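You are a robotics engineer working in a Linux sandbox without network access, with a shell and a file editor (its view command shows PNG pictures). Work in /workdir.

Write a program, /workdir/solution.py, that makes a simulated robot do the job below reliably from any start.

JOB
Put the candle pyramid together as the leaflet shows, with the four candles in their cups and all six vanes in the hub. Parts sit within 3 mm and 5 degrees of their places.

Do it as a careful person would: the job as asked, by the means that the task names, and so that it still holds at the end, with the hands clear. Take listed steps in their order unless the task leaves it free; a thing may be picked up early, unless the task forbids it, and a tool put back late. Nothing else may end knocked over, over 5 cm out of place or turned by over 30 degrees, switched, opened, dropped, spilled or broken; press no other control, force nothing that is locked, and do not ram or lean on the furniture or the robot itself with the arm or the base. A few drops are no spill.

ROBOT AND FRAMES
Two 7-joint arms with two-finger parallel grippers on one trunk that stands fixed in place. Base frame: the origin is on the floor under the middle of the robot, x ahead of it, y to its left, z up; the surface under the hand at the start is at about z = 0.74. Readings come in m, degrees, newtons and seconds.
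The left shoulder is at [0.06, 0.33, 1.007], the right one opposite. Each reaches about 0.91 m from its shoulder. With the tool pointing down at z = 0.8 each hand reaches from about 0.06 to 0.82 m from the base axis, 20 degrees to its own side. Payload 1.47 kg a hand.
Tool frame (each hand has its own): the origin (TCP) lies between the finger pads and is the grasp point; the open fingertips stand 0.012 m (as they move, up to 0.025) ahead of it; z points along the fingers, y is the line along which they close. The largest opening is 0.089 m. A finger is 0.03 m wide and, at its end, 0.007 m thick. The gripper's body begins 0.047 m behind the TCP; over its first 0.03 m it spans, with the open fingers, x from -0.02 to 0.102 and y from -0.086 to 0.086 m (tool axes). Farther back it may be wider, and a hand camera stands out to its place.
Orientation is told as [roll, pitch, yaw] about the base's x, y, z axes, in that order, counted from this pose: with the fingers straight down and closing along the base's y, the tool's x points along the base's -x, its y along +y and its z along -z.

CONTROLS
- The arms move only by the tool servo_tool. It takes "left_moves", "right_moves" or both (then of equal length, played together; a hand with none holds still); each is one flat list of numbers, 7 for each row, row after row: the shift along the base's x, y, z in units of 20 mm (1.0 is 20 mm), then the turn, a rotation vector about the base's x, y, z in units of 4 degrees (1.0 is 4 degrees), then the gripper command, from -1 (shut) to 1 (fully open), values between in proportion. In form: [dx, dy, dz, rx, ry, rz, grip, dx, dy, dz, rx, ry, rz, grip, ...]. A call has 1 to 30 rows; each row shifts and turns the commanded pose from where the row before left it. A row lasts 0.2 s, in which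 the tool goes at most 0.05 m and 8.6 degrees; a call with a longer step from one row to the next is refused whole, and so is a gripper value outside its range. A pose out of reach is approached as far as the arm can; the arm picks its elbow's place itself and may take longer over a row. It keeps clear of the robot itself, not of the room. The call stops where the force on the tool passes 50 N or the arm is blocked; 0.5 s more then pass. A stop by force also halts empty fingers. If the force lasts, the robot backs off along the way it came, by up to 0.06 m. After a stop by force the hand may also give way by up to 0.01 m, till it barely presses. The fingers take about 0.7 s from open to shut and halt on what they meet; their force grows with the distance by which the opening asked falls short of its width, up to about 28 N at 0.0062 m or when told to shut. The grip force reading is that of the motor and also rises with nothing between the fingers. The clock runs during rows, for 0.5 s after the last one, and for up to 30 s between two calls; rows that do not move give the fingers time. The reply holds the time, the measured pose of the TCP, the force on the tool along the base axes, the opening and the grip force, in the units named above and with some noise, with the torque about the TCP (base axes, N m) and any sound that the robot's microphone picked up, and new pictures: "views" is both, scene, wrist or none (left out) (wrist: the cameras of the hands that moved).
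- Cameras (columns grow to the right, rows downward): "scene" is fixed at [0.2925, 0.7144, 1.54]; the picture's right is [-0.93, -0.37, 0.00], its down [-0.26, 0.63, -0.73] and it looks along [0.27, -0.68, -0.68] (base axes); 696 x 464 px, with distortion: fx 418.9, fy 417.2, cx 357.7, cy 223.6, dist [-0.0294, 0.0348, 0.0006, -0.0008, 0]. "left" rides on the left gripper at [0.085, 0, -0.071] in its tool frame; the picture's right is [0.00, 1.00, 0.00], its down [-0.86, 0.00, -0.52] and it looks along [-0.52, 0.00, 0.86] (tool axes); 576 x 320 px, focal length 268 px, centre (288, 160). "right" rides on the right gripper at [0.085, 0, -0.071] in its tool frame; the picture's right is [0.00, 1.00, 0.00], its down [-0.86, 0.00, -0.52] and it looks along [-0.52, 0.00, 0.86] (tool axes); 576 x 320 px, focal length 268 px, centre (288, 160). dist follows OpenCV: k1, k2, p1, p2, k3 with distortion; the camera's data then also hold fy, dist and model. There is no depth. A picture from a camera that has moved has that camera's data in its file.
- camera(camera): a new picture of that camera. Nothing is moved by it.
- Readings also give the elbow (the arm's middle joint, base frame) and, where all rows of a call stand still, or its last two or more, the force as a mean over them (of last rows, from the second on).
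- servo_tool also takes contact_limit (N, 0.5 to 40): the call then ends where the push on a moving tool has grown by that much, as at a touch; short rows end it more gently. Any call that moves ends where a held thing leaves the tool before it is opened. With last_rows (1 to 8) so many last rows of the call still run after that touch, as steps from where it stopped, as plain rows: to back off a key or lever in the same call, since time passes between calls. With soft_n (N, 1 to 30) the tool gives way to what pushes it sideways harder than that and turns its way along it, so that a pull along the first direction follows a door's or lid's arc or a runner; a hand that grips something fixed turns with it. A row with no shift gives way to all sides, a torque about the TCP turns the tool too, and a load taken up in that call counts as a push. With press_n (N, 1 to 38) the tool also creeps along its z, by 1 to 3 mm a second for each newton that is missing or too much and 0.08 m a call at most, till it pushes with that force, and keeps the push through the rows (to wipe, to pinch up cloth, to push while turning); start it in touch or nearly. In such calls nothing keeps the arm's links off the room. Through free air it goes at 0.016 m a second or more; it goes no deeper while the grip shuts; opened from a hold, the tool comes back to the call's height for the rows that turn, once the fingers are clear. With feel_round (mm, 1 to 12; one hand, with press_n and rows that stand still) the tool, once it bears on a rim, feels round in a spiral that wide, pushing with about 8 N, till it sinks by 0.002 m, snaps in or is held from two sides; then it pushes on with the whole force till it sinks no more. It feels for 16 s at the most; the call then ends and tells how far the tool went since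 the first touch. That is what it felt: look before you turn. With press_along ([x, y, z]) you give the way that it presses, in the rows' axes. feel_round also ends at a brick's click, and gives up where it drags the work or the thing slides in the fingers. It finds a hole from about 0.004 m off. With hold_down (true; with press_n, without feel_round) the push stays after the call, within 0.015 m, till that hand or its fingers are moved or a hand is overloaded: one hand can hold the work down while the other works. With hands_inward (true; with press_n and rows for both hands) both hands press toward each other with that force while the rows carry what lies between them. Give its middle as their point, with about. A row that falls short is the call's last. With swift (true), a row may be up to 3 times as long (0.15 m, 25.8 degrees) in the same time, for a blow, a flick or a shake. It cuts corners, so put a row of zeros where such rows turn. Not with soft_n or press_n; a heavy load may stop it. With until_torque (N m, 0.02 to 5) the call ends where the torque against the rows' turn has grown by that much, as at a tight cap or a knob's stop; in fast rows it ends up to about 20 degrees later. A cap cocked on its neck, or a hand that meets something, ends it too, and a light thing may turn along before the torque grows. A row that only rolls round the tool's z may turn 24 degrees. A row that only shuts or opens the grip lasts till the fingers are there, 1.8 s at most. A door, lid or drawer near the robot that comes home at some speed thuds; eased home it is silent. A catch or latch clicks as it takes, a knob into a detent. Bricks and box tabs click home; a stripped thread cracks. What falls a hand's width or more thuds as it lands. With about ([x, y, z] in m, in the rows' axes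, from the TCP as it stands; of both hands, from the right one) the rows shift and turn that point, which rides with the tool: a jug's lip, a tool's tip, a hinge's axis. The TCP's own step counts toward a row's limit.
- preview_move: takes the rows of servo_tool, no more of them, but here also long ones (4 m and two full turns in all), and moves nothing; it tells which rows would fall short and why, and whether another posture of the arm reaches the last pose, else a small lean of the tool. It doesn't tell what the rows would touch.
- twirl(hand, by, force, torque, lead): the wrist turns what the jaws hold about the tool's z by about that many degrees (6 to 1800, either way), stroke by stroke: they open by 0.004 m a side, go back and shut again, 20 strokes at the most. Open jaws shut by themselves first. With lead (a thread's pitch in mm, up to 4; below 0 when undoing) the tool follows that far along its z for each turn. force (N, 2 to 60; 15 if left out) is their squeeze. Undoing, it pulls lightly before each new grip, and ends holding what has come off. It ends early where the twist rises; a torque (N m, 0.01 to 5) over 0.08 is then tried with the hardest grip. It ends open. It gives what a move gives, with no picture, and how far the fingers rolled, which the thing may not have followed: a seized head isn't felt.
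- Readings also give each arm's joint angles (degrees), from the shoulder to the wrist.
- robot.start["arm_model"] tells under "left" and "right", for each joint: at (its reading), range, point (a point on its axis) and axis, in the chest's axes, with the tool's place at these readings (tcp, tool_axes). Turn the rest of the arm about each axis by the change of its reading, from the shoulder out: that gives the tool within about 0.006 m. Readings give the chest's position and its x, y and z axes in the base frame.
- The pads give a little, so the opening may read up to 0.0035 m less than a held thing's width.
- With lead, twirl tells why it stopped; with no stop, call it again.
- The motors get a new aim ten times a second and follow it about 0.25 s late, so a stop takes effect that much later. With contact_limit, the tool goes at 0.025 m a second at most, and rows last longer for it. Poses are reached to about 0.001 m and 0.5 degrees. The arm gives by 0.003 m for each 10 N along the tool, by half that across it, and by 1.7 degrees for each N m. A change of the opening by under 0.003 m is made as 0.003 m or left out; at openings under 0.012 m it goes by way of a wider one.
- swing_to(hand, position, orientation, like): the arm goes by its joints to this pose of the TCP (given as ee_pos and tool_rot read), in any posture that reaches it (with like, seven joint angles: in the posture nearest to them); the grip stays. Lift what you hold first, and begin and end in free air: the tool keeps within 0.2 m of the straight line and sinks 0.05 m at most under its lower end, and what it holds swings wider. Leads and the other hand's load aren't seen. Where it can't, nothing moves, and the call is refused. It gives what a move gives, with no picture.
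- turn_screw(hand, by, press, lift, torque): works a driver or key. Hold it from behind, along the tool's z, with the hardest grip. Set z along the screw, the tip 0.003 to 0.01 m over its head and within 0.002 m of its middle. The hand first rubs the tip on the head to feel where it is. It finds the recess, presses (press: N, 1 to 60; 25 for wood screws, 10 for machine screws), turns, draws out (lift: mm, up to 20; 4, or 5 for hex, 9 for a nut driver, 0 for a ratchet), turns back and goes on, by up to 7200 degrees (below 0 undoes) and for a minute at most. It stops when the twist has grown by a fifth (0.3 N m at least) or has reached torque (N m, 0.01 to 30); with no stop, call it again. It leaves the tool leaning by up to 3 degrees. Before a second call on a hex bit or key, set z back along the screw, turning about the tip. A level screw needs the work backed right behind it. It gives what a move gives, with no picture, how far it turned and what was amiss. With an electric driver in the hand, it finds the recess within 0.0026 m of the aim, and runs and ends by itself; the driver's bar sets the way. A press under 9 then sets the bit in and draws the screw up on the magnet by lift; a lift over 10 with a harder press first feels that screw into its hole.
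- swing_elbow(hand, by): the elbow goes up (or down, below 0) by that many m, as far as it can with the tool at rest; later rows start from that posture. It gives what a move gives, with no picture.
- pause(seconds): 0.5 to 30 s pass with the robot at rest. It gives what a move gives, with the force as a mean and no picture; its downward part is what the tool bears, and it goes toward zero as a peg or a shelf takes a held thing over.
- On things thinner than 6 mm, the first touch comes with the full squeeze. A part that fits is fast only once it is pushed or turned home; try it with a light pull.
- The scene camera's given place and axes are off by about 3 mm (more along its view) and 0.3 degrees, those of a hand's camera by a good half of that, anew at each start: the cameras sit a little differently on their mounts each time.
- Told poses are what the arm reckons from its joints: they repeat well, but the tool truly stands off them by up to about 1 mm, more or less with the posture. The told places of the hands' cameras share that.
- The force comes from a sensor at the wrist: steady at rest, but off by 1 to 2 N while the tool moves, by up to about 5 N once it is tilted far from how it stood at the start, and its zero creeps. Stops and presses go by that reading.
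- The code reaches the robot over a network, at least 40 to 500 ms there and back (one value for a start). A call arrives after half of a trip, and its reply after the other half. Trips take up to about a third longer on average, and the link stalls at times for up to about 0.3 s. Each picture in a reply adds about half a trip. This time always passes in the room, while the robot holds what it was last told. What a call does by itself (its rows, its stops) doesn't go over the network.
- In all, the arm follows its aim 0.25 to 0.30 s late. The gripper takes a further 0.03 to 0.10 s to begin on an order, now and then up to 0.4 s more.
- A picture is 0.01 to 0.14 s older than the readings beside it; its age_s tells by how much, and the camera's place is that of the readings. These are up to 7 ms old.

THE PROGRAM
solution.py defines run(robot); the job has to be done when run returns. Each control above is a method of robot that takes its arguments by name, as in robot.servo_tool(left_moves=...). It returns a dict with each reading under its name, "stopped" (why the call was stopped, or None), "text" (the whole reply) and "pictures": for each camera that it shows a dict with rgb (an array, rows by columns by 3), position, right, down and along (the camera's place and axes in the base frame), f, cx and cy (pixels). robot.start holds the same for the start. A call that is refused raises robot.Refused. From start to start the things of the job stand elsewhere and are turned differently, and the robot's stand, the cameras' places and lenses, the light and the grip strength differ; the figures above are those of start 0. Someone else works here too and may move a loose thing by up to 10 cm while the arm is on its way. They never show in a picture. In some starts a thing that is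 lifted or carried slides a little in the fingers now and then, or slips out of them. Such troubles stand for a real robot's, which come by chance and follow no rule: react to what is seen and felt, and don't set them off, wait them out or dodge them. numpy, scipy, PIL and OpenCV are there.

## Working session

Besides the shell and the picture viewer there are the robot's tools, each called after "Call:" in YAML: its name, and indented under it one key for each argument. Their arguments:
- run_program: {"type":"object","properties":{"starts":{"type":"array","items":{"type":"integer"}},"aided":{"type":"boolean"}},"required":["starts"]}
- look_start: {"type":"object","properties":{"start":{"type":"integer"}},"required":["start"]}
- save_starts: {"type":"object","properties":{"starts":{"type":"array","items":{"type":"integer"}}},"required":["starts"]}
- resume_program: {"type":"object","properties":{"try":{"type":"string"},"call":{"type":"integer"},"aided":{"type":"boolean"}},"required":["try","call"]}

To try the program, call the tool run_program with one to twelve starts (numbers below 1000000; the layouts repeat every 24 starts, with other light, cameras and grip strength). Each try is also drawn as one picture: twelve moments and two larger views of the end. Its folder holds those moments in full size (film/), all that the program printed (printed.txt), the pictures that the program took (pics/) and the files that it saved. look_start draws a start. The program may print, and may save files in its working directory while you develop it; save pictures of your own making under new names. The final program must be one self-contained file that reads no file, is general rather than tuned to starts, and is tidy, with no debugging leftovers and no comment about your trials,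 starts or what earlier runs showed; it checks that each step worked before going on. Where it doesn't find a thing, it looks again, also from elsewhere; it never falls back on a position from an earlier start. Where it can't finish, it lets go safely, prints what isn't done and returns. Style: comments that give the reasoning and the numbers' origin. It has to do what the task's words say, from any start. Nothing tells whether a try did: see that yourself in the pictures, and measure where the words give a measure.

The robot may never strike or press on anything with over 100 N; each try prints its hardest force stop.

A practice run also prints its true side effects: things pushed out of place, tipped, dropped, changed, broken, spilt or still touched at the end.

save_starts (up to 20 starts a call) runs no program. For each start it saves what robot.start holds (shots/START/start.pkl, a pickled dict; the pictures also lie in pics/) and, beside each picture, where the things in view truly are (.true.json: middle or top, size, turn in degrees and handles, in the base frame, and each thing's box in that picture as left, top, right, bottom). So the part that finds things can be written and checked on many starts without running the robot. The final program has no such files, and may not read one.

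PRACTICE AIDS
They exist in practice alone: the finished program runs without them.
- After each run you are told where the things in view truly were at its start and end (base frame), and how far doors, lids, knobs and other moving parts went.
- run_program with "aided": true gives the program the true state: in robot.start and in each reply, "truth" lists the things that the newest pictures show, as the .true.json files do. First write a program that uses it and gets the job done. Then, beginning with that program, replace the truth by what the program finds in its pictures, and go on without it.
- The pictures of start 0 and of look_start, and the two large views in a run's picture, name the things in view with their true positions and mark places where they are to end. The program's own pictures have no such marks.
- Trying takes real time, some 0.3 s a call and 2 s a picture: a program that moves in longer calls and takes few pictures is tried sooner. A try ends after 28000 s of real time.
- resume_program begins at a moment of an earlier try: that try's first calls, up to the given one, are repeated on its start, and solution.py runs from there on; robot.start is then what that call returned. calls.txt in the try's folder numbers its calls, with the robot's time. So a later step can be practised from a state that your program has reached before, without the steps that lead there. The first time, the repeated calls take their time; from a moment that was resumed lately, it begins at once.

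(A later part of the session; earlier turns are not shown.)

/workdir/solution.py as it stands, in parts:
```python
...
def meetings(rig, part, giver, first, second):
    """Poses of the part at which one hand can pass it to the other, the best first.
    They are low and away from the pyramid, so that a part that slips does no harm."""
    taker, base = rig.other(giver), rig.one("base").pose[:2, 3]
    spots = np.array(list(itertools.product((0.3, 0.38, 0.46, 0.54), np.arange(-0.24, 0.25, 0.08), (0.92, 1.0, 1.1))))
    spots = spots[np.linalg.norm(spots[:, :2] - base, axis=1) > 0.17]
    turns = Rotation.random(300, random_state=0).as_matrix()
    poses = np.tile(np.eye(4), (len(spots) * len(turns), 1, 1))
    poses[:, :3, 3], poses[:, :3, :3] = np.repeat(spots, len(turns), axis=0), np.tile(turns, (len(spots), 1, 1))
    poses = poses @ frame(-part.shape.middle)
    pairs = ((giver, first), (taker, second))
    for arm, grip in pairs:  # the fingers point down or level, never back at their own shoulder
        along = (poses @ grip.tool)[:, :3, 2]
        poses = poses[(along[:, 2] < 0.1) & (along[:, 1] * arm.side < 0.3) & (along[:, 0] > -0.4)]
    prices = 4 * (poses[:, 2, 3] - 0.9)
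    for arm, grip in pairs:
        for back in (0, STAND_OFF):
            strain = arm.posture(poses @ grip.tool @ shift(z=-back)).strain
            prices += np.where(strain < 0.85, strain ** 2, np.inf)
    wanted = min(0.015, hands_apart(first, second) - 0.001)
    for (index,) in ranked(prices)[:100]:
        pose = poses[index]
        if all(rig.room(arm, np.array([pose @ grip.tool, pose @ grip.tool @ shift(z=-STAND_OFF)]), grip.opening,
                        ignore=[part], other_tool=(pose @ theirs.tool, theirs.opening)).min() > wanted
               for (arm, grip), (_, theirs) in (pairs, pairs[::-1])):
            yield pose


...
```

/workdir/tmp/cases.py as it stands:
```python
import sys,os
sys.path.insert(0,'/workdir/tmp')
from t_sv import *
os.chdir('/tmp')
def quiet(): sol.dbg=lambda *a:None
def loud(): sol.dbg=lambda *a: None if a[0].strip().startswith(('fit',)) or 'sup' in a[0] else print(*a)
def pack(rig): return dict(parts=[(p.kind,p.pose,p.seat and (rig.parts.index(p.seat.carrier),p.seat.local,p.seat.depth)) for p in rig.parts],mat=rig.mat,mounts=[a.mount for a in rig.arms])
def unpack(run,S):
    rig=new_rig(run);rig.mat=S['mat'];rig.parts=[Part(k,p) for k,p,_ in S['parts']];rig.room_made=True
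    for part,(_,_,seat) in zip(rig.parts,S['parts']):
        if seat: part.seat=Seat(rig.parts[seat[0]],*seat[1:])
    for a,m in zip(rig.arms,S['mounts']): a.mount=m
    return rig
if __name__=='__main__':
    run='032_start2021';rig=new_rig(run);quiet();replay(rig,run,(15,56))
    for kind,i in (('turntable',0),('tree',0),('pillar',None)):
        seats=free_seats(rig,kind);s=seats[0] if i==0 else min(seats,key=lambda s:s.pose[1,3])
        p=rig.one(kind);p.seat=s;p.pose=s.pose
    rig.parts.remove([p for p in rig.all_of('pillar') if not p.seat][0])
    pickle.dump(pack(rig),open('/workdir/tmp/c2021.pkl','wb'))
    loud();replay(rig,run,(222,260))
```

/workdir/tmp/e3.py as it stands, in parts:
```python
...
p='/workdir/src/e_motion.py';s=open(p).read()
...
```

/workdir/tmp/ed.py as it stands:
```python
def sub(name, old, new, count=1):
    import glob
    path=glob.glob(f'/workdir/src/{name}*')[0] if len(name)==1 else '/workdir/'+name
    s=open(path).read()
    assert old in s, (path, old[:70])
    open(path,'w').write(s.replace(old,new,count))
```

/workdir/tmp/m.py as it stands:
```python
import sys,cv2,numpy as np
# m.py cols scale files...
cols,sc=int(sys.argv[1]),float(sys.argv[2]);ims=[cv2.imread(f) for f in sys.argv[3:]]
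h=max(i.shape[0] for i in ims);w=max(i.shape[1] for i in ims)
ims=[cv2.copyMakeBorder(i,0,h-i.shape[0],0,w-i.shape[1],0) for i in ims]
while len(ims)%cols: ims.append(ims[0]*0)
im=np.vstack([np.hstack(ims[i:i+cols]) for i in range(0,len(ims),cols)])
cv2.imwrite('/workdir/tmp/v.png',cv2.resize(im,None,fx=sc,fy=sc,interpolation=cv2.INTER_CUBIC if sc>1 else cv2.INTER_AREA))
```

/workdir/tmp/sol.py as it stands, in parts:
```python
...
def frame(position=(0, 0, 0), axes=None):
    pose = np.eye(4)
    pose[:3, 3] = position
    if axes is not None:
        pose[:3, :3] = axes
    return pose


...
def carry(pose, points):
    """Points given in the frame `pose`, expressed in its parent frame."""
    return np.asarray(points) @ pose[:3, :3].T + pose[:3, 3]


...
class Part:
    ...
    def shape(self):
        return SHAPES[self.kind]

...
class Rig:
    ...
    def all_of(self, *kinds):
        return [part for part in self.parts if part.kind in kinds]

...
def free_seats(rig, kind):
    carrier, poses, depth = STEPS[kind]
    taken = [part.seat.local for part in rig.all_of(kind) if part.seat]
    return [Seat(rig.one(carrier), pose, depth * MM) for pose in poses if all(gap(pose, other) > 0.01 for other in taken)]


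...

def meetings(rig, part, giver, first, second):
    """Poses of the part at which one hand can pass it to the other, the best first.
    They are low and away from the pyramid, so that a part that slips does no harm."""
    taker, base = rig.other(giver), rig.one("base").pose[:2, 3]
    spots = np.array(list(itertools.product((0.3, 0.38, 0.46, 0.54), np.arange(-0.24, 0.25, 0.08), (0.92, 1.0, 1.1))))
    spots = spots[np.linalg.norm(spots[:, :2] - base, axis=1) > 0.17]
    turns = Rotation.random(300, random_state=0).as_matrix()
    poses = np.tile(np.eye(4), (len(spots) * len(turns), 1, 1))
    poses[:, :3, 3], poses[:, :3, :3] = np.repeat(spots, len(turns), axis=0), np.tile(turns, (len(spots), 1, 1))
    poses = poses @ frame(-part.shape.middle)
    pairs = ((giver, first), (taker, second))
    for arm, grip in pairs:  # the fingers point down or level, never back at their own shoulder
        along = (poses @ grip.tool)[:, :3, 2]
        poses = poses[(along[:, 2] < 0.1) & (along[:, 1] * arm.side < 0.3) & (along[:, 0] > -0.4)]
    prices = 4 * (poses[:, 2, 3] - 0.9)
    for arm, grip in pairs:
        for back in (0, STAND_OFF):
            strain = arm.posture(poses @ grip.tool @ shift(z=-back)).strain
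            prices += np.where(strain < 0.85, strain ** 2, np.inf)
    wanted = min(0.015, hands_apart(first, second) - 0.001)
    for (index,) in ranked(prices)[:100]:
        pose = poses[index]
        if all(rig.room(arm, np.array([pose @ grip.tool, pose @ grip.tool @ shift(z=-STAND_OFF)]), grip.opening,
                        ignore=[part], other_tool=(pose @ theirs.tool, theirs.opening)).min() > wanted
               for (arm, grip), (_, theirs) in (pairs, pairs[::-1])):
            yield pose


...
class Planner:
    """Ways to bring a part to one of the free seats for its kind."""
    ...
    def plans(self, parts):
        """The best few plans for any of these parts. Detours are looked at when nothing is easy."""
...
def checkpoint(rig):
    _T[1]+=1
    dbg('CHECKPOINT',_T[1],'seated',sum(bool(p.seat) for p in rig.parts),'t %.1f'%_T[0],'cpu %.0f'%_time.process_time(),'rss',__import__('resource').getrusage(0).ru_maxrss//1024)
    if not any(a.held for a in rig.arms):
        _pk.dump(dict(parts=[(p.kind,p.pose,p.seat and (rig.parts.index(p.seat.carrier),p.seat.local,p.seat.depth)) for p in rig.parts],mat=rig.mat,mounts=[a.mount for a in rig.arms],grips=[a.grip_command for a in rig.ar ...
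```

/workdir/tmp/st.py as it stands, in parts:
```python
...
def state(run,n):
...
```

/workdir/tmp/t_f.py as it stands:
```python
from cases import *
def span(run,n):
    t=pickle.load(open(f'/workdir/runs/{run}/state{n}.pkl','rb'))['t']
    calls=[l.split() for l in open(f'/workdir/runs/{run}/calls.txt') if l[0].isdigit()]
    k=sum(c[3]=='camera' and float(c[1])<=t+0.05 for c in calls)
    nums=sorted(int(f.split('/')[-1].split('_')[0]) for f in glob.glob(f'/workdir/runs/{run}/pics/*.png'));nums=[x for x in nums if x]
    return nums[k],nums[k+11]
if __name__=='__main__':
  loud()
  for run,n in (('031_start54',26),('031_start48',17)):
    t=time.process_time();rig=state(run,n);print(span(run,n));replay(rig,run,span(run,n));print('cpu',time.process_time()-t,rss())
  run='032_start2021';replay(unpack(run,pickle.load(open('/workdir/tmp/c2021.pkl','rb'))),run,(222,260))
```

```bash
cd /workdir && cat > tmp/t_meet.py <<'EOF'
from t_f import *
import inspect as I,multiprocessing as mp
quiet()
src=I.getsource(sol.meetings)
exec(src.replace('def meetings','def meet2').replace("prices = 4 * (poses[:, 2, 3] - 0.9)","middles = (poses @ frame(part.shape.middle))[:, :3, 3]\n    prices = 4 * (poses[:, 2, 3] - 0.9) + 6 * np.maximum(rig.mat[0][0] + 0.2 - middles[:, 0], 0)"),sol.__dict__)
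def job(a):
    run,n=a;rig=state(run,n);loose=[p for p in rig.all_of('vane') if not p.seat]
    pl=[p for p in Planner(rig,loose[0],free_seats(rig,'vane')).plans(loose) if p.second]
    if not pl: return ''
    pl=pl[0];out=run[-4:]
    for f in (sol.meetings,sol.meet2):
        m=list(f(rig,pl.part,pl.arm,pl.grip,pl.second));out+=' | %d %s'%(len(m),carry(m[0],pl.part.shape.middle).round(2) if m else '')
    return out
jobs=[]
for f in sorted(glob.glob('/workdir/runs/046*/log.txt')):
    k=0
    for l in open(f):
        if l.startswith('CHECKPOINT'): n=int(l.split()[1])
        if l.startswith('take vane') and 'second' in l and k<2: jobs.append((f.split('/')[-2],n));k+=1
with mp.Pool(4) as P: print('\n'.join(P.map(job,jobs)))
EOF
cd tmp; OMP_NUM_THREADS=1 python3 t_meet.py
```

```text
5036 | 21 [ 0.38 -0.16  1.1 ] | 21 [ 0.46 -0.24  1.1 ]
5036 | 21 [ 0.38 -0.16  1.1 ] | 21 [ 0.46 -0.24  1.1 ]
5037 | 24 [ 0.38 -0.16  1.1 ] | 24 [ 0.46 -0.24  1.1 ]
5037 | 53 [ 0.3  -0.08  1.  ] | 53 [ 0.46 -0.24  1.  ]
5038 | 18 [ 0.38 -0.16  1.1 ] | 18 [ 0.46 -0.24  1.1 ]
5038 | 92 [0.46 0.08 0.92] | 91 [0.46 0.08 0.92]
5039 | 14 [ 0.3  -0.16  1.1 ] | 14 [ 0.46 -0.24  1.1 ]
5039 | 26 [ 0.46 -0.24  1.  ] | 26 [ 0.46 -0.24  1.  ]
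5040 | 19 [0.54 0.08 1.1 ] | 19 [0.54 0.08 1.1 ]
5040 | 11 [ 0.3  -0.16  1.1 ] | 11 [0.54 0.08 1.1 ]
5041 | 92 [0.46 0.08 0.92] | 92 [0.46 0.08 0.92]
5041 | 43 [0.3  0.08 1.1 ] | 43 [0.54 0.24 1.1 ]
5042 | 40 [ 0.3  -0.08  1.  ] | 40 [ 0.46 -0.24  1.  ]
5042 | 91 [ 0.38 -0.16  0.92] | 91 [0.46 0.08 0.92]
5043 | 5 [0.54 0.08 1.1 ] | 5 [0.54 0.08 1.1 ]
5043 | 37 [0.54 0.24 1.  ] | 37 [0.54 0.24 1.  ]
5044 | 62 [0.38 0.16 0.92] | 62 [0.54 0.24 1.  ]
5044 | 15 [ 0.46 -0.24  1.1 ] | 15 [ 0.46 -0.24  1.1 ]
5045 | 30 [ 0.38 -0.16  1.1 ] | 30 [ 0.46 -0.24  1.1 ]
5045 | 74 [0.3  0.08 1.1 ] | 74 [ 0.54 -0.08  1.1 ]
```

```bash
cd /workdir && python3 - <<'EOF'
import sys;sys.path.insert(0,'tmp')
from ed import sub
sub('f','''    """Poses of the part at which one hand can pass it to the other, the best first.
    They are low and away from the pyramid, so that a part that slips does no harm."""
''','''    """Poses of the part at which one hand can pass it to the other, the best first. They are low, and
    away from the pyramid and the mat's near edge, so that a part that slips does no harm and stays in reach."""
''')
sub('f','''    prices = 4 * (poses[:, 2, 3] - 0.9)
''','''    from_edge = (poses @ frame(part.shape.middle))[:, 0, 3] - rig.mat[0][0]
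    prices = 4 * (poses[:, 2, 3] - 0.9 + np.maximum(0.18 - from_edge, 0))
''')
EOF
python3 build.py --final && cp solution.py tmp/final_047.py && rm -rf tmp/src_047 && cp -r src tmp/src_047; grep -n "dbg\|#D\|checkpoint\|truth\|open(" solution.py; python3 -m pyflakes solution.py 2>&1 | head; python3 -c "import solution"; diff tmp/final_043.py solution.py | grep -c '^[<>]'; awk 'length>130' solution.py | wc -l
```

```text
python3.13: No module named pyflakes
58
1
```

Call:
run_program:
  starts: [6006,6007,6008,6009,6010,6011,6012,6013,6014,6015]

```text
start 6006: the program ran to its end; ended at 1367 s after 818 calls; force stops 0; side effects: none; picture: runs/047_start6006/film.png
truly, at the start (base frame, m): pyramid base middle [0.658, -0.006, 0.764], turned -83.0 degrees; turntable middle [0.742, -0.212, 0.854], turned -84.0 degrees; wooden fir tree middle [0.504, -0.198, 0.777], turned 73.0 degrees; pillar middle [0.797, -0.344, 0.825], turned -125.0 degrees; pillar middle [0.768, -0.385, 0.825], turned -125.0 degrees; bridge bar middle [0.42, 0.144, 0.747], turned 50.0 degrees; candle middle [0.472, -0.278, 0.781], turned -111.0 degrees; candle middle [0.514, -0.295, 0.781], turned -111.0 degrees; candle middle [0.455, -0.321, 0.781], turned -111.0 degrees; candle middle [0.498, -0.338, 0.781], turned -111.0 degrees; vane hub middle [0.612, 0.28, 0.765], turned -58.0 degrees; vane middle [0.541, 0.426, 0.754], turned -87.0 degrees; vane middle [0.773, 0.373, 0.763], turned 0.0 degrees; vane middle [0.756, 0.532, 0.753], turned 99.0 degrees; vane middle [0.773, 0.269, 0.763], turned 0.0 degrees; vane middle [0.773, 0.217, 0.763], turned 0.0 degrees
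truly, at the end (base frame, m): pyramid base middle [0.658, -0.006, 0.764], turned -83.0 degrees; turntable middle [0.658, -0.005, 0.872], turned -63.0 degrees; wooden fir tree middle [0.658, -0.005, 0.855], turned 97.0 degrees; pillar middle [0.648, 0.072, 0.844], turned -173.0 degrees; pillar middle [0.668, -0.083, 0.844], turned -98.0 degrees; bridge bar middle [0.658, -0.006, 0.914], turned 97.0 degrees; candle middle [0.716, 0.053, 0.799], turned -106.0 degrees; candle middle [0.6, -0.065, 0.799], turned 69.0 degrees; candle middle [0.729, -0.048, 0.799], turned -98.0 degrees; candle middle [0.586, 0.037, 0.799], turned 99.0 degrees; vane hub middle [0.657, -0.005, 0.966], turned 83.0 degrees; vane middle [0.584, -0.035, 0.966], turned -157.0 degrees; vane middle [0.594, 0.043, 0.965], turned 143.0 degrees; vane middle [0.668, 0.074, 0.965], turned 83.0 degrees; vane middle [0.731, 0.026, 0.965], turned 23.0 degrees; vane middle [0.72, -0.053, 0.966], turned -37.0 degrees
Setback: the vane has rolled over where it was laid down.
Setback: the vane has rolled over where it was laid down.
The candle pyramid is put together.

start 6007: the program ran to its end; ended at 1418 s after 757 calls; force stops 0; side effects: none; picture: runs/047_start6007/film.png
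truly, at the start (base frame, m): pyramid base middle [0.559, -0.1, 0.764], turned -86.0 degrees; turntable middle [0.74, -0.311, 0.854], turned -111.0 degrees; wooden fir tree middle [0.368, -0.131, 0.777], turned -21.0 degrees; pillar middle [0.703, -0.461, 0.825], turned -122.0 degrees; pillar middle [0.676, -0.503, 0.825], turned -122.0 degrees; bridge bar middle [0.396, 0.16, 0.747], turned 39.0 degrees; candle middle [0.468, -0.351, 0.781], turned -57.0 degrees; candle middle [0.507, -0.327, 0.781], turned -57.0 degrees; candle middle [0.493, -0.39, 0.781], turned -57.0 degrees; candle middle [0.532, -0.365, 0.781], turned -57.0 degrees; vane hub middle [0.583, 0.166, 0.765], turned -12.0 degrees; vane middle [0.758, 0.439, 0.753], turned 7.0 degrees; vane middle [0.723, 0.221, 0.763], turned 0.0 degrees; vane middle [0.723, 0.169, 0.763], turned 0.0 degrees; vane middle [0.471, 0.29, 0.753], turned 145.0 degrees; vane middle [0.723, 0.065, 0.763], turned 0.0 degrees
truly, at the end (base frame, m): pyramid base middle [0.559, -0.1, 0.764], turned -86.0 degrees; turntable middle [0.559, -0.099, 0.872], turned -86.0 degrees; wooden fir tree middle [0.559, -0.1, 0.855], turned -26.0 degrees; pillar middle [0.554, -0.022, 0.844], turned 167.0 degrees; pillar middle [0.564, -0.178, 0.844], turned -87.0 degrees; bridge bar middle [0.559, -0.099, 0.914], turned 94.0 degrees; candle middle [0.621, -0.045, 0.799], turned -155.0 degrees; candle middle [0.497, -0.155, 0.799], turned 45.0 degrees; candle middle [0.49, -0.053, 0.799], turned 77.0 degrees; candle middle [0.628, -0.146, 0.799], turned -45.0 degrees; vane hub middle [0.558, -0.098, 0.966], turned 19.0 degrees; vane middle [0.633, -0.073, 0.965], turned 19.0 degrees; vane middle [0.573, -0.021, 0.964], turned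 79.0 degrees; vane middle [0.543, -0.176, 0.967], turned -101.0 degrees; vane middle [0.618, -0.15, 0.966], turned -41.0 degrees; vane middle [0.498, -0.046, 0.965], turned 139.0 degrees
Setback: the vane has rolled over where it was laid down.
Setback: the tree isn't where it was seen.
The candle pyramid is put together.

start 6008: the program ran to its end; ended at 1444 s after 925 calls; force stops 0; side effects: none; picture: runs/047_start6008/film.png
truly, at the start (base frame, m): pyramid base middle [0.655, -0.048, 0.764], turned -85.0 degrees; turntable middle [0.906, -0.214, 0.848], turned 31.0 degrees; wooden fir tree middle [0.521, -0.252, 0.777], turned -177.0 degrees; pillar middle [0.708, -0.407, 0.825], turned -67.0 degrees; pillar middle [0.727, -0.453, 0.825], turned -67.0 degrees; bridge bar middle [0.38, 0.132, 0.747], turned 90.0 degrees; candle middle [0.517, -0.326, 0.781], turned -93.0 degrees; candle middle [0.563, -0.328, 0.781], turned -93.0 degrees; candle middle [0.515, -0.371, 0.781], turned -93.0 degrees; candle middle [0.561, -0.374, 0.781], turned -93.0 degrees; vane hub middle [0.615, 0.166, 0.765], turned -101.0 degrees; vane middle [0.789, 0.407, 0.753], turned -101.0 degrees; vane middle [0.622, 0.358, 0.753], turned -40.0 degrees; vane middle [0.773, 0.271, 0.763], turned 0.0 degrees; vane middle [0.773, 0.219, 0.763], turned 0.0 degrees; vane middle [0.773, 0.167, 0.763], turned 0.0 degrees
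truly, at the end (base frame, m): pyramid base middle [0.655, -0.048, 0.764], turned -85.0 degrees; turntable middle [0.654, -0.049, 0.872], turned 72.0 degrees; wooden fir tree middle [0.654, -0.048, 0.855], turned -158.0 degrees; pillar middle [0.662, -0.126, 0.844], turned 73.0 degrees; pillar middle [0.648, 0.029, 0.844], turned -114.0 degrees; bridge bar middle [0.655, -0.049, 0.914], turned -85.0 degrees; candle middle [0.716, 0.008, 0.799], turned -176.0 degrees; candle middle [0.724, -0.093, 0.799], turned -90.0 degrees; candle middle [0.594, -0.105, 0.799], turned -25.0 degrees; candle middle [0.585, -0.003, 0.799], turned 93.0 degrees; vane hub middle [0.654, -0.049, 0.966], turned -131.0 degrees; vane middle [0.576, -0.034, 0.965], turned 169.0 degrees; vane middle [0.705, 0.011, 0.966], turned 49.0 degrees; vane middle [0.731, -0.064, 0.966], turned -11.0 degrees; vane middle [0.627, 0.026, 0.966], turned 109.0 degrees; vane middle [0.679, -0.124, 0.965], turned -71.0 degrees
Setback: the vane has rolled over where it was laid down.
Setback: the bar has slipped out of the right hand.
Setback: the vane has slipped out of the left hand.
Setback: the vane has rolled over where it was laid down.
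The candle pyramid is put together.

start 6009: the program ran to its end; ended at 1568 s after 917 calls; force stops 0; side effects: none; picture: runs/047_start6009/film.png
truly, at the start (base frame, m): pyramid base middle [0.654, -0.008, 0.764], turned -98.0 degrees; turntable middle [0.715, -0.214, 0.854], turned -92.0 degrees; wooden fir tree middle [0.577, -0.396, 0.777], turned -104.0 degrees; pillar middle [0.86, -0.277, 0.825], turned -80.0 degrees; pillar middle [0.869, -0.326, 0.825], turned -80.0 degrees; bridge bar middle [0.498, 0.318, 0.747], turned -177.0 degrees; candle middle [0.434, -0.189, 0.781], turned -62.0 degrees; candle middle [0.475, -0.168, 0.781], turned -62.0 degrees; candle middle [0.455, -0.23, 0.781], turned -62.0 degrees; candle middle [0.496, -0.209, 0.781], turned -62.0 degrees; vane hub middle [0.517, 0.192, 0.765], turned 123.0 degrees; vane middle [0.773, 0.425, 0.763], turned 0.0 degrees; vane middle [0.625, 0.498, 0.753], turned 170.0 degrees; vane middle [0.583, 0.381, 0.753], turned -177.0 degrees; vane middle [0.773, 0.269, 0.763], turned 0.0 degrees; vane middle [0.773, 0.217, 0.763], turned 0.0 degrees
truly, at the end (base frame, m): pyramid base middle [0.653, -0.008, 0.764], turned -97.0 degrees; turntable middle [0.653, -0.008, 0.872], turned -169.0 degrees; wooden fir tree middle [0.653, -0.007, 0.855], turned -33.0 degrees; pillar middle [0.663, 0.069, 0.844], turned -127.0 degrees; pillar middle [0.643, -0.085, 0.844], turned -37.0 degrees; bridge bar middle [0.653, -0.008, 0.914], turned -97.0 degrees; candle middle [0.594, 0.051, 0.799], turned -31.0 degrees; candle middle [0.582, -0.05, 0.799], turned 82.0 degrees; candle middle [0.711, -0.067, 0.799], turned -23.0 degrees; candle middle [0.724, 0.034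, 0.799], turned -16.0 degrees; vane hub middle [0.652, -0.007, 0.966], turned 98.0 degrees; vane middle [0.642, 0.072, 0.964], turned 98.0 degrees; vane middle [0.715, 0.041, 0.965], turned 37.0 degrees; vane middle [0.725, -0.037, 0.966], turned -22.0 degrees
Setback: the candle hasn't stayed in its seat.
Setback: the candle isn't in the fingers as it should be.
Setback: the candle has rolled over where it was laid down.
The candle pyramid is put together.

start 6010: the program ran to its end; ended at 1460 s after 914 calls; force stops 0; side effects: none; picture: runs/047_start6010/film.png
truly, at the start (base frame, m): pyramid base middle [0.627, -0.099, 0.764], turned -87.0 degrees; turntable middle [0.89, -0.262, 0.848], turned -73.0 degrees; wooden fir tree middle [0.394, -0.446, 0.777], turned -119.0 degrees; pillar middle [0.721, -0.47, 0.825], turned -111.0 degrees; pillar middle [0.703, -0.517, 0.825], turned -111.0 degrees; bridge bar middle [0.498, 0.125, 0.747], turned -86.0 degrees; candle middle [0.508, -0.335, 0.781], turned -97.0 degrees; candle middle [0.553, -0.341, 0.781], turned -97.0 degrees; candle middle [0.502, -0.381, 0.781], turned -97.0 degrees; candle middle [0.547, -0.387, 0.781], turned -97.0 degrees; vane hub middle [0.392, 0.037, 0.765], turned -104.0 degrees; vane middle [0.765, 0.325, 0.763], turned 1.0 degrees; vane middle [0.766, 0.273, 0.763], turned 1.0 degrees; vane middle [0.778, 0.439, 0.753], turned 56.0 degrees; vane middle [0.767, 0.169, 0.763], turned 1.0 degrees; vane middle [0.545, 0.316, 0.753], turned 71.0 degrees
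truly, at the end (base frame, m): pyramid base middle [0.627, -0.099, 0.764], turned -87.0 degrees; turntable middle [0.627, -0.099, 0.872], turned -33.0 degrees; wooden fir tree middle [0.627, -0.1, 0.855], turned -78.0 degrees; pillar middle [0.623, -0.022, 0.844], turned -132.0 degrees; pillar middle [0.63, -0.177, 0.844], turned -72.0 degrees; bridge bar middle [0.626, -0.099, 0.914], turned -87.0 degrees; candle middle [0.69, -0.046, 0.799], turned 179.0 degrees; candle middle [0.559, -0.051, 0.799], turned 112.0 degrees; candle middle [0.695, -0.147, 0.799], turned 119.0 degrees; candle middle [0.564, -0.153, 0.799], turned 55.0 degrees; vane hub middle [0.626, -0.099, 0.966], turned -87.0 degrees; vane middle [0.693, -0.056, 0.965], turned 33.0 degrees; vane middle [0.63, -0.178, 0.966], turned -87.0 degrees; vane middle [0.622, -0.02, 0.965], turned 93.0 degrees; vane middle [0.697, -0.135, 0.966], turned -27.0 degrees; vane middle [0.56, -0.142, 0.966], turned -147.0 degrees
Setback: the hub isn't where it was seen.
Setback: the vane has rolled over where it was laid down.
Setback: the vane has rolled over where it was laid down.
The candle pyramid is put together.

start 6011: the program ran to its end; ended at 1023 s after 635 calls; force stops 0; side effects: none; picture: runs/047_start6011/film.png
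truly, at the start (base frame, m): pyramid base middle [0.544, 0.008, 0.764], turned -90.0 degrees; turntable middle [0.698, -0.216, 0.854], turned -106.0 degrees; wooden fir tree middle [0.445, -0.163, 0.777], turned -43.0 degrees; pillar middle [0.776, -0.337, 0.825], turned -111.0 degrees; pillar middle [0.758, -0.384, 0.825], turned -111.0 degrees; bridge bar middle [0.441, 0.31, 0.747], turned 76.0 degrees; candle middle [0.539, -0.329, 0.781], turned -87.0 degrees; candle middle [0.585, -0.326, 0.781], turned -87.0 degrees; candle middle [0.542, -0.375, 0.781], turned -87.0 degrees; candle middle [0.588, -0.372, 0.781], turned -87.0 degrees; vane hub middle [0.584, 0.344, 0.765], turned 1.0 degrees; vane middle [0.688, 0.511, 0.753], turned -45.0 degrees; vane middle [0.723, 0.373, 0.763], turned 0.0 degrees; vane middle [0.723, 0.321, 0.763], turned 0.0 degrees; vane middle [0.723, 0.269, 0.763], turned 0.0 degrees; vane middle [0.723, 0.217, 0.763], turned 0.0 degrees
truly, at the end (base frame, m): pyramid base middle [0.544, 0.008, 0.764], turned -90.0 degrees; turntable middle [0.544, 0.008, 0.872], turned -92.0 degrees; wooden fir tree middle [0.545, 0.008, 0.855], turned -164.0 degrees; pillar middle [0.544, 0.086, 0.844], turned -164.0 degrees; pillar middle [0.545, -0.07, 0.844], turned -74.0 degrees; bridge bar middle [0.545, 0.008, 0.914], turned 90.0 degrees; candle middle [0.61, -0.043, 0.799], turned -138.0 degrees; candle middle [0.61, 0.06, 0.799], turned -26.0 degrees; candle middle [0.479, -0.043, 0.799], turned 154.0 degrees; candle middle [0.479, 0.059, 0.799], turned 92.0 degrees; vane hub middle [0.544, 0.008, 0.966], turned -74.0 degrees; vane middle [0.522, 0.084, 0.966], turned 106.0 degrees; vane middle [0.567, -0.068, 0.965], turned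 -74.0 degrees; vane middle [0.489, -0.049, 0.965], turned -134.0 degrees; vane middle [0.599, 0.065, 0.966], turned 46.0 degrees; vane middle [0.621, -0.011, 0.965], turned -14.0 degrees
The candle pyramid is put together.

start 6012: the program ran to its end; ended at 1444 s after 800 calls; force stops 0; side effects: none; picture: runs/047_start6012/film.png
truly, at the start (base frame, m): pyramid base middle [0.544, -0.011, 0.764], turned -93.0 degrees; turntable middle [0.672, -0.221, 0.854], turned -80.0 degrees; wooden fir tree middle [0.571, -0.343, 0.777], turned 92.0 degrees; pillar middle [0.676, -0.36, 0.825], turned -62.0 degrees; bridge bar middle [0.379, 0.278, 0.747], turned 141.0 degrees; candle middle [0.448, -0.167, 0.781], turned -125.0 degrees; candle middle [0.486, -0.193, 0.781], turned -125.0 degrees; candle middle [0.422, -0.204, 0.781], turned -125.0 degrees; candle middle [0.46, -0.231, 0.781], turned -125.0 degrees; vane hub middle [0.567, 0.176, 0.765], turned -83.0 degrees; vane middle [0.848, 0.527, 0.753], turned 12.0 degrees; vane middle [0.525, 0.497, 0.753], turned 91.0 degrees; vane middle [0.578, 0.366, 0.753], turned 69.0 degrees; vane middle [0.723, 0.269, 0.763], turned 0.0 degrees; vane middle [0.736, -0.085, 0.753], turned -120.0 degrees; vane middle [0.723, 0.165, 0.763], turned 0.0 degrees
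truly, at the end (base frame, m): pyramid base middle [0.544, -0.011, 0.764], turned -93.0 degrees; turntable middle [0.543, -0.01, 0.872], turned -59.0 degrees; wooden fir tree middle [0.543, -0.01, 0.855], turned 5.0 degrees; pillar middle [0.539, -0.089, 0.844], turned 102.0 degrees; pillar middle [0.548, 0.067, 0.844], turned -18.0 degrees; bridge bar middle [0.543, -0.01, 0.914], turned -93.0 degrees; candle middle [0.476, -0.059, 0.799], turned -123.0 degrees; candle middle [0.481, 0.043, 0.799], turned -7.0 degrees; candle middle [0.612, 0.037, 0.799], turned 99.0 degrees; candle middle [0.606, -0.065, 0.799], turned -143.0 degrees; vane hub middle [0.542, -0.01, 0.966], turned 178.0 degrees; vane middle [0.579, -0.08, 0.966], turned -62.0 degrees; vane middle [0.463, -0.006, 0.965], turned 178.0 degrees; vane middle [0.506, 0.06, 0.965], turned 118.0 degrees
Setback: the vane isn't in the fingers as it should be.
Setback: the vane has rolled over where it was laid down.
The candle pyramid is put together.

start 6013: the program ran to its end; ended at 1744 s after 885 calls; force stops 0; side effects: none; picture: runs/047_start6013/film.png
truly, at the start (base frame, m): pyramid base middle [0.642, -0.007, 0.764], turned -92.0 degrees; turntable middle [0.454, -0.282, 0.848], turned -104.0 degrees; wooden fir tree middle [0.581, -0.177, 0.777], turned 156.0 degrees; pillar middle [0.734, -0.359, 0.825], turned -100.0 degrees; pillar middle [0.725, -0.408, 0.825], turned -100.0 degrees; bridge bar middle [0.547, 0.385, 0.747], turned -168.0 degrees; candle middle [0.59, -0.295, 0.781], turned -90.0 degrees; candle middle [0.636, -0.294, 0.781], turned -90.0 degrees; candle middle [0.59, -0.341, 0.781], turned -90.0 degrees; candle middle [0.636, -0.34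, 0.781], turned -90.0 degrees; vane hub middle [0.54, 0.181, 0.765], turned -121.0 degrees; vane middle [0.831, 0.52, 0.753], turned 52.0 degrees; vane middle [0.768, 0.364, 0.763], turned 0.0 degrees; vane middle [0.768, 0.312, 0.763], turned 0.0 degrees; vane middle [0.683, 0.466, 0.753], turned -85.0 degrees; vane middle [0.767, 0.208, 0.763], turned 0.0 degrees
truly, at the end (base frame, m): pyramid base middle [0.642, -0.007, 0.764], turned -92.0 degrees; turntable middle [0.643, -0.008, 0.872], turned 47.0 degrees; wooden fir tree middle [0.642, -0.008, 0.855], turned 176.0 degrees; pillar middle [0.644, 0.07, 0.844], turned -47.0 degrees; pillar middle [0.64, -0.086, 0.844], turned -59.0 degrees; bridge bar middle [0.642, -0.008, 0.914], turned -92.0 degrees; candle middle [0.575, -0.057, 0.799], turned 156.0 degrees; candle middle [0.578, 0.046, 0.799], turned -3.0 degrees; candle middle [0.706, -0.06, 0.799], turned 75.0 degrees; candle middle [0.709, 0.042, 0.799], turned -151.0 degrees; vane hub middle [0.643, -0.007, 0.966], turned -136.0 degrees; vane middle [0.7, 0.048, 0.965], turned 44.0 degrees; vane middle [0.623, 0.069, 0.965], turned 104.0 degrees; vane middle [0.662, -0.084, 0.966], turned -76.0 degrees; vane middle [0.567, 0.014, 0.966], turned 164.0 degrees; vane middle [0.719, -0.029, 0.965], turned -16.0 degrees
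Setback: the vane has rolled over where it was laid down.
Setback: the vane has slipped out of the right hand.
Setback: the vane has slipped out of the left hand.
The candle pyramid is put together.

start 6014: the program ran to its end; ended at 1240 s after 757 calls; force stops 0; side effects: none; picture: runs/047_start6014/film.png
truly, at the start (base frame, m): pyramid base middle [0.619, -0.057, 0.764], turned -80.0 degrees; turntable middle [0.696, -0.261, 0.854], turned -89.0 degrees; wooden fir tree middle [0.422, -0.229, 0.777], turned 168.0 degrees; pillar middle [0.693, -0.39, 0.825], turned -106.0 degrees; pillar middle [0.679, -0.438, 0.825], turned -106.0 degrees; bridge bar middle [0.601, 0.288, 0.747], turned 94.0 degrees; candle middle [0.55, -0.262, 0.781], turned -90.0 degrees; candle middle [0.596, -0.262, 0.781], turned -90.0 degrees; candle middle [0.55, -0.308, 0.781], turned -90.0 degrees; candle middle [0.596, -0.308, 0.781], turned -90.0 degrees; vane hub middle [0.589, 0.129, 0.765], turned -89.0 degrees; vane middle [0.723, 0.375, 0.763], turned 0.0 degrees; vane middle [0.342, 0.057, 0.753], turned 117.0 degrees; vane middle [0.657, 0.466, 0.753], turned -156.0 degrees; vane middle [0.723, 0.219, 0.763], turned 0.0 degrees; vane middle [0.723, 0.167, 0.763], turned 0.0 degrees
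truly, at the end (base frame, m): pyramid base middle [0.619, -0.057, 0.764], turned -80.0 degrees; turntable middle [0.618, -0.057, 0.872], turned -65.0 degrees; wooden fir tree middle [0.618, -0.058, 0.855], turned -44.0 degrees; pillar middle [0.606, 0.02, 0.844], turned 174.0 degrees; pillar middle [0.632, -0.134, 0.844], turned -82.0 degrees; bridge bar middle [0.618, -0.057, 0.914], turned 99.0 degrees; candle middle [0.675, 0.004, 0.799], turned -172.0 degrees; candle middle [0.546, -0.018, 0.799], turned 7.0 degrees; candle middle [0.692, -0.096, 0.799], turned 95.0 degrees; candle middle [0.563, -0.118, 0.799], turned 69.0 degrees; vane hub middle [0.618, -0.057, 0.966], turned -81.0 degrees; vane middle [0.605, 0.021, 0.964], turned 99.0 degrees; vane middle [0.679, -0.007, 0.965], turned 39.0 degrees; vane middle [0.544, -0.029, 0.965], turned 159.0 degrees; vane middle [0.63, -0.135, 0.967], turned -81.0 degrees; vane middle [0.691, -0.085, 0.967], turned -21.0 degrees
Setback: the vane has rolled over where it was laid down.
The candle pyramid is put together.

start 6015: the program ran to its end; ended at 1402 s after 783 calls; force stops 0; side effects: none; picture: runs/047_start6015/film.png
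truly, at the start (base frame, m): pyramid base middle [0.509, 0.04, 0.764], turned -23.0 degrees; turntable middle [0.877, -0.145, 0.848], turned -103.0 degrees; wooden fir tree middle [0.747, -0.439, 0.777], turned 119.0 degrees; pillar middle [0.707, -0.307, 0.825], turned -92.0 degrees; pillar middle [0.705, -0.357, 0.825], turned -92.0 degrees; bridge bar middle [0.464, 0.336, 0.747], turned 109.0 degrees; candle middle [0.533, -0.254, 0.781], turned -112.0 degrees; candle middle [0.576, -0.271, 0.781], turned -112.0 degrees; candle middle [0.516, -0.297, 0.781], turned -112.0 degrees; candle middle [0.559, -0.314, 0.781], turned -112.0 degrees; vane hub middle [0.594, 0.243, 0.765], turned 5.0 degrees; vane middle [0.773, 0.425, 0.763], turned 0.0 degrees; vane middle [0.741, 0.529, 0.753], turned 32.0 degrees; vane middle [0.606, 0.339, 0.753], turned -166.0 degrees; vane middle [0.773, 0.269, 0.763], turned 0.0 degrees; vane middle [0.773, 0.217, 0.763], turned 0.0 degrees
truly, at the end (base frame, m): pyramid base middle [0.511, 0.041, 0.764], turned -22.0 degrees; turntable middle [0.51, 0.04, 0.872], turned -13.0 degrees; wooden fir tree middle [0.509, 0.04, 0.855], turned 166.0 degrees; pillar middle [0.439, 0.07, 0.844], turned -56.0 degrees; pillar middle [0.583, 0.011, 0.844], turned 93.0 degrees; bridge bar middle [0.511, 0.04, 0.914], turned 158.0 degrees; candle middle [0.533, -0.039, 0.799], turned 61.0 degrees; candle middle [0.438, -0.001, 0.799], turned 89.0 degrees; candle middle [0.582, 0.082, 0.799], turned -134.0 degrees; candle middle [0.488, 0.12, 0.799], turned 23.0 degrees; vane hub middle [0.509, 0.04, 0.966], turned -68.0 degrees; vane middle [0.539, -0.033, 0.965], turned -68.0 degrees; vane middle [0.431, 0.051, 0.965], turned 172.0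 degrees; vane middle [0.558, 0.102, 0.966], turned 52.0 degrees; vane middle [0.461, -0.023, 0.965], turned -128.0 degrees; vane middle [0.588, 0.029, 0.966], turned -8.0 degrees
Setback: the pillar hasn't stayed in its seat.
The candle pyramid is put together.
```

```bash
cd /workdir; cmp solution.py tmp/final_047.py && f=""; for r in runs/047_*; do f="$f $(ls $r/pics/*.png | sort -V | tail -4 | head -1)"; done; python3 tmp/m.py 3 0.75 $f
```

```text
(no output)
```

View /workdir/tmp/v.png

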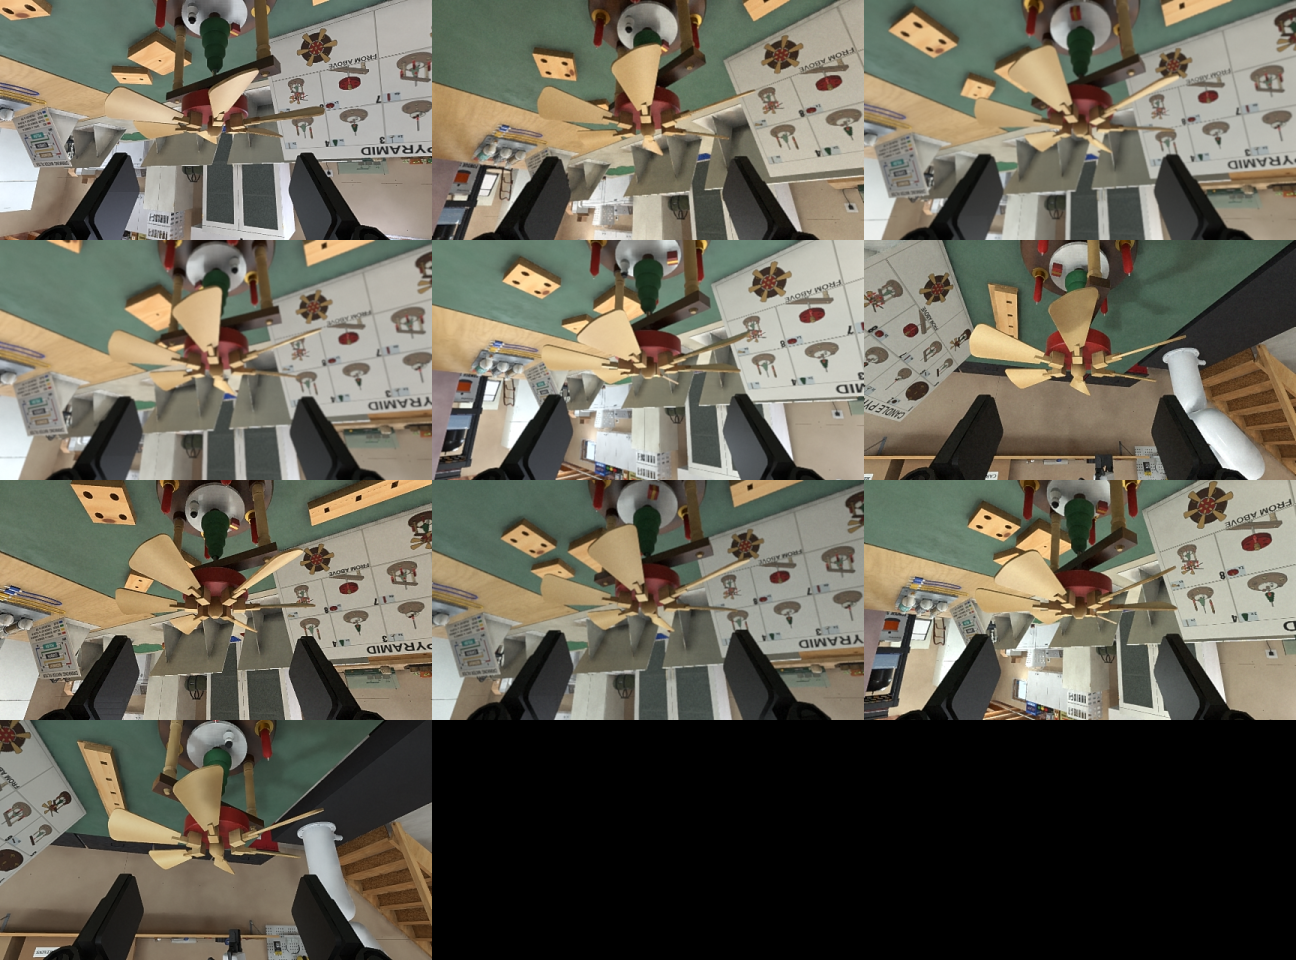

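```bash
cd /workdir && cat > tmp/before.py <<'EOF'
import sys,glob
run,k,n=sys.argv[1],int(sys.argv[2]),int(sys.argv[3])
F=sorted(glob.glob(f'{run}/pics/*t.png'),key=lambda f:int(f.split('/')[-1].split('_')[0]))
s=''.join('r' if 'right' in f else 'l' for f in F)
import re
i=[m.start() for m in re.finditer('r{6}l{6}',s)][k]
print(' '.join(F[i-n:i]))
EOF
a=$(python3 tmp/before.py runs/047_start6009 1 8); b=$(python3 tmp/before.py runs/047_start6015 1 8); echo $a $b | sed 's#runs/047_start[0-9]*/pics/##g'; python3 tmp/m.py 4 0.62 $a $b
```

```text
433_left.png 434_right.png 439_left.png 440_right.png 443_left.png 444_right.png 451_left.png 452_right.png 223_right.png 224_left.png 226_right.png 227_left.png 231_right.png 232_left.png 235_right.png 236_left.png
```

View /workdir/tmp/v.png

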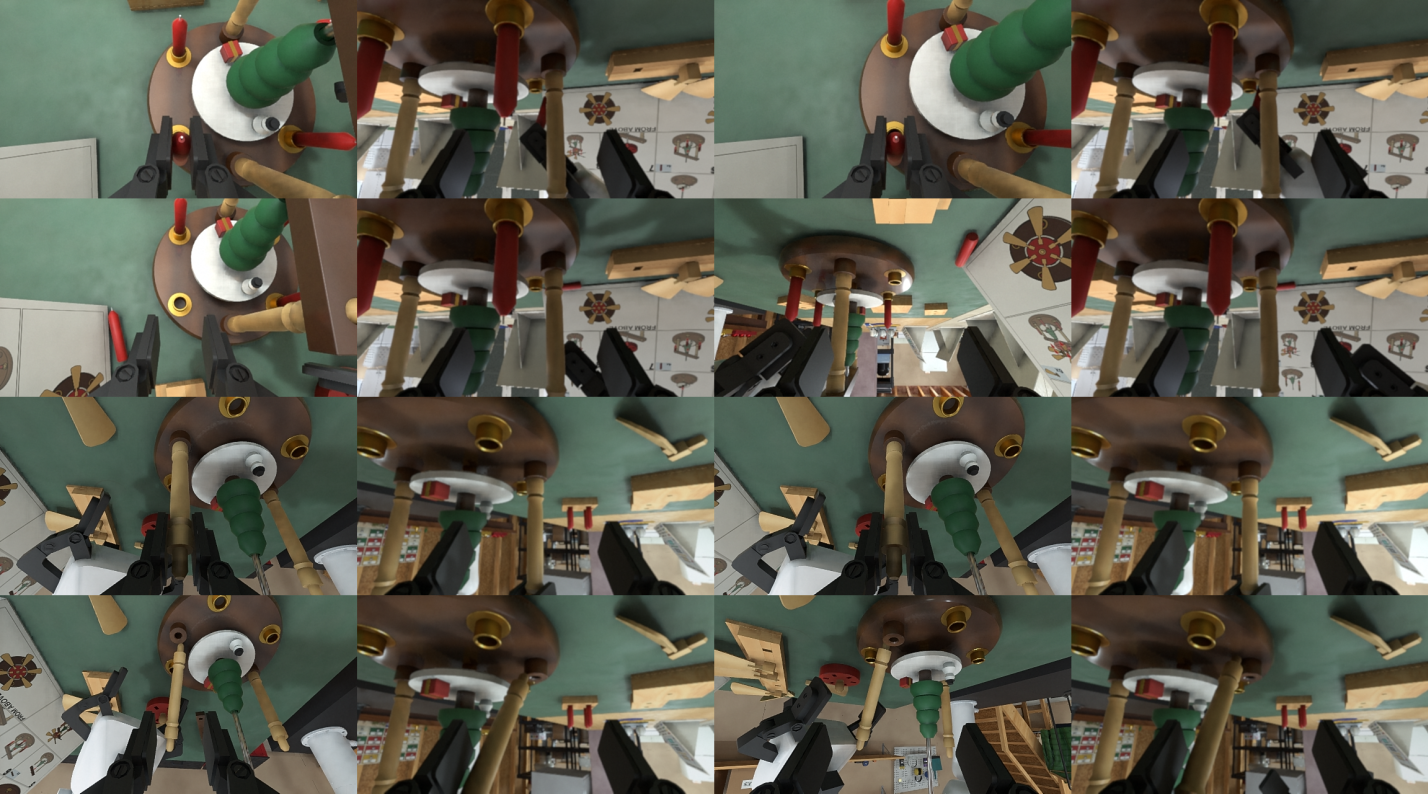

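```bash
cd /workdir && python3 tmp/before.py runs/047_start6009 1 14 | sed 's#runs/047_start[0-9]*/pics/##g'; python3 - <<'EOF'
import cv2,numpy as np
P='runs/047_start6009/pics/'
def c(n,x,y): 
    im=cv2.imread(P+n+'.png');return cv2.resize(np.uint8(255*(im[y-60:y+60,x-50:x+50]/255)**0.7),None,fx=3.2,fy=3.2,interpolation=cv2.INTER_CUBIC)
cv2.imwrite('tmp/v.png',np.vstack([np.hstack([c(n,300,175) for n in('431_right','434_right','440_right')]),np.hstack([c(n,292,215) for n in('430_left','433_left','439_left')])]))
EOF
```

```text
421_left.png 422_right.png 425_left.png 426_right.png 429_left.png 430_right.png 433_left.png 434_right.png 439_left.png 440_right.png 443_left.png 444_right.png 451_left.png 452_right.png[ WARN:0@0.006] global loadsave.cpp:275 findDecoder imread_('runs/047_start6009/pics/431_right.png'): can't open/read file: check file path/integrity
Traceback (most recent call last):
  File "<stdin>", line 5, in <module>
  File "<stdin>", line 4, in c
TypeError: 'NoneType' object is not subscriptable
```

View /workdir/tmp/v.png

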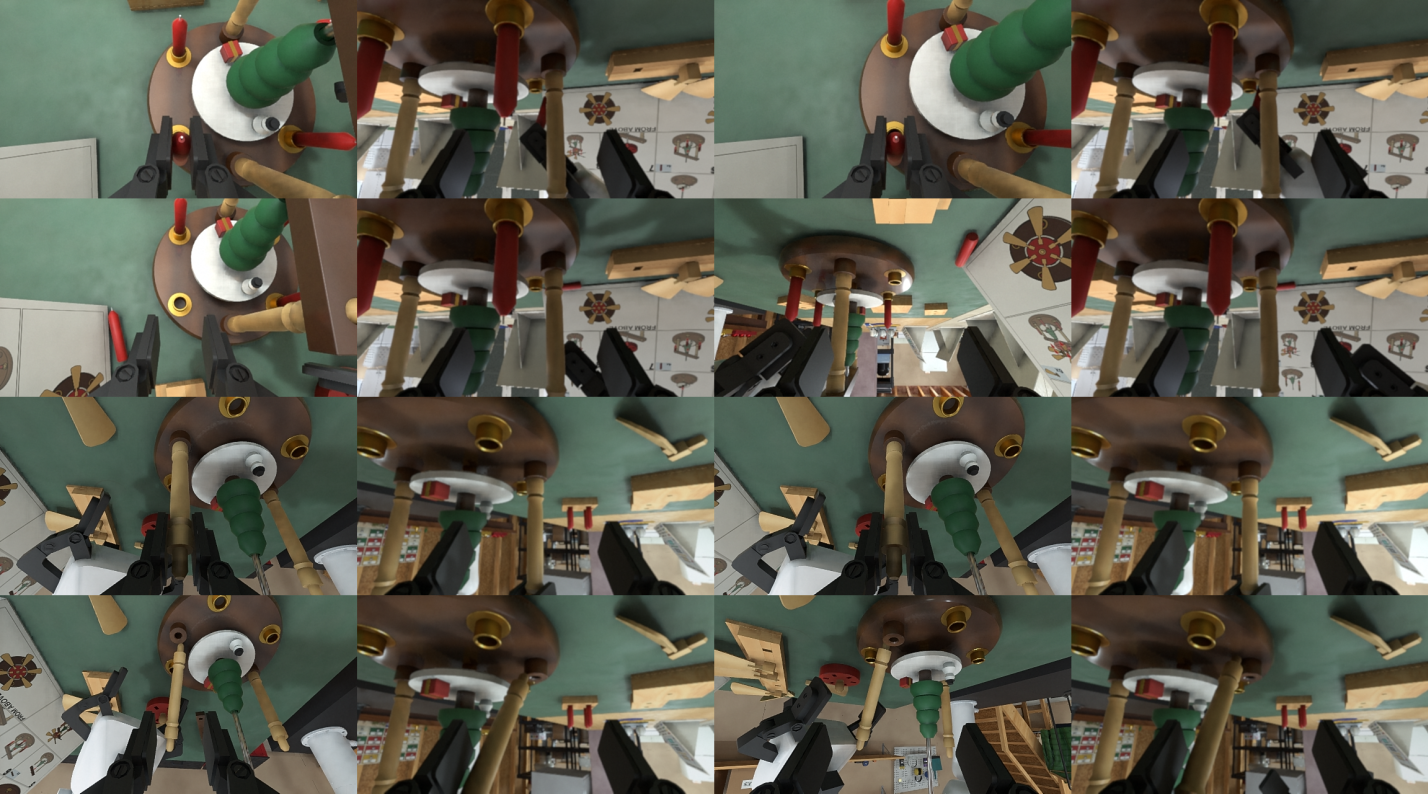

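```bash
cd /workdir && python3 tmp/before.py runs/047_start6009 1 26 | sed 's#runs/047_start[0-9]*/pics/##g;s/.png//g'; python3 - <<'EOF'
import cv2,numpy as np
P='runs/047_start6009/pics/'
def c(n,x,y): 
    im=cv2.imread(P+n+'.png');return cv2.resize(np.uint8(255*(im[y-60:y+60,x-40:x+40]/255)**0.7),None,fx=2.8,fy=2.8,interpolation=cv2.INTER_CUBIC)
N=(421,425,429,433,439)
cv2.imwrite('tmp/v2.png',np.vstack([np.hstack([c(f'{n+1}_right',305,175) for n in N]),np.hstack([c(f'{n}_left',292,215) for n in N])]))
EOF
```

```text
382_left 384_right 385_left 388_right 389_left 392_right 393_left 399_left 415_left 416_right 418_left 419_right 421_left 422_right 425_left 426_right 429_left 430_right 433_left 434_right 439_left 440_right 443_left 444_right 451_left 452_right
```

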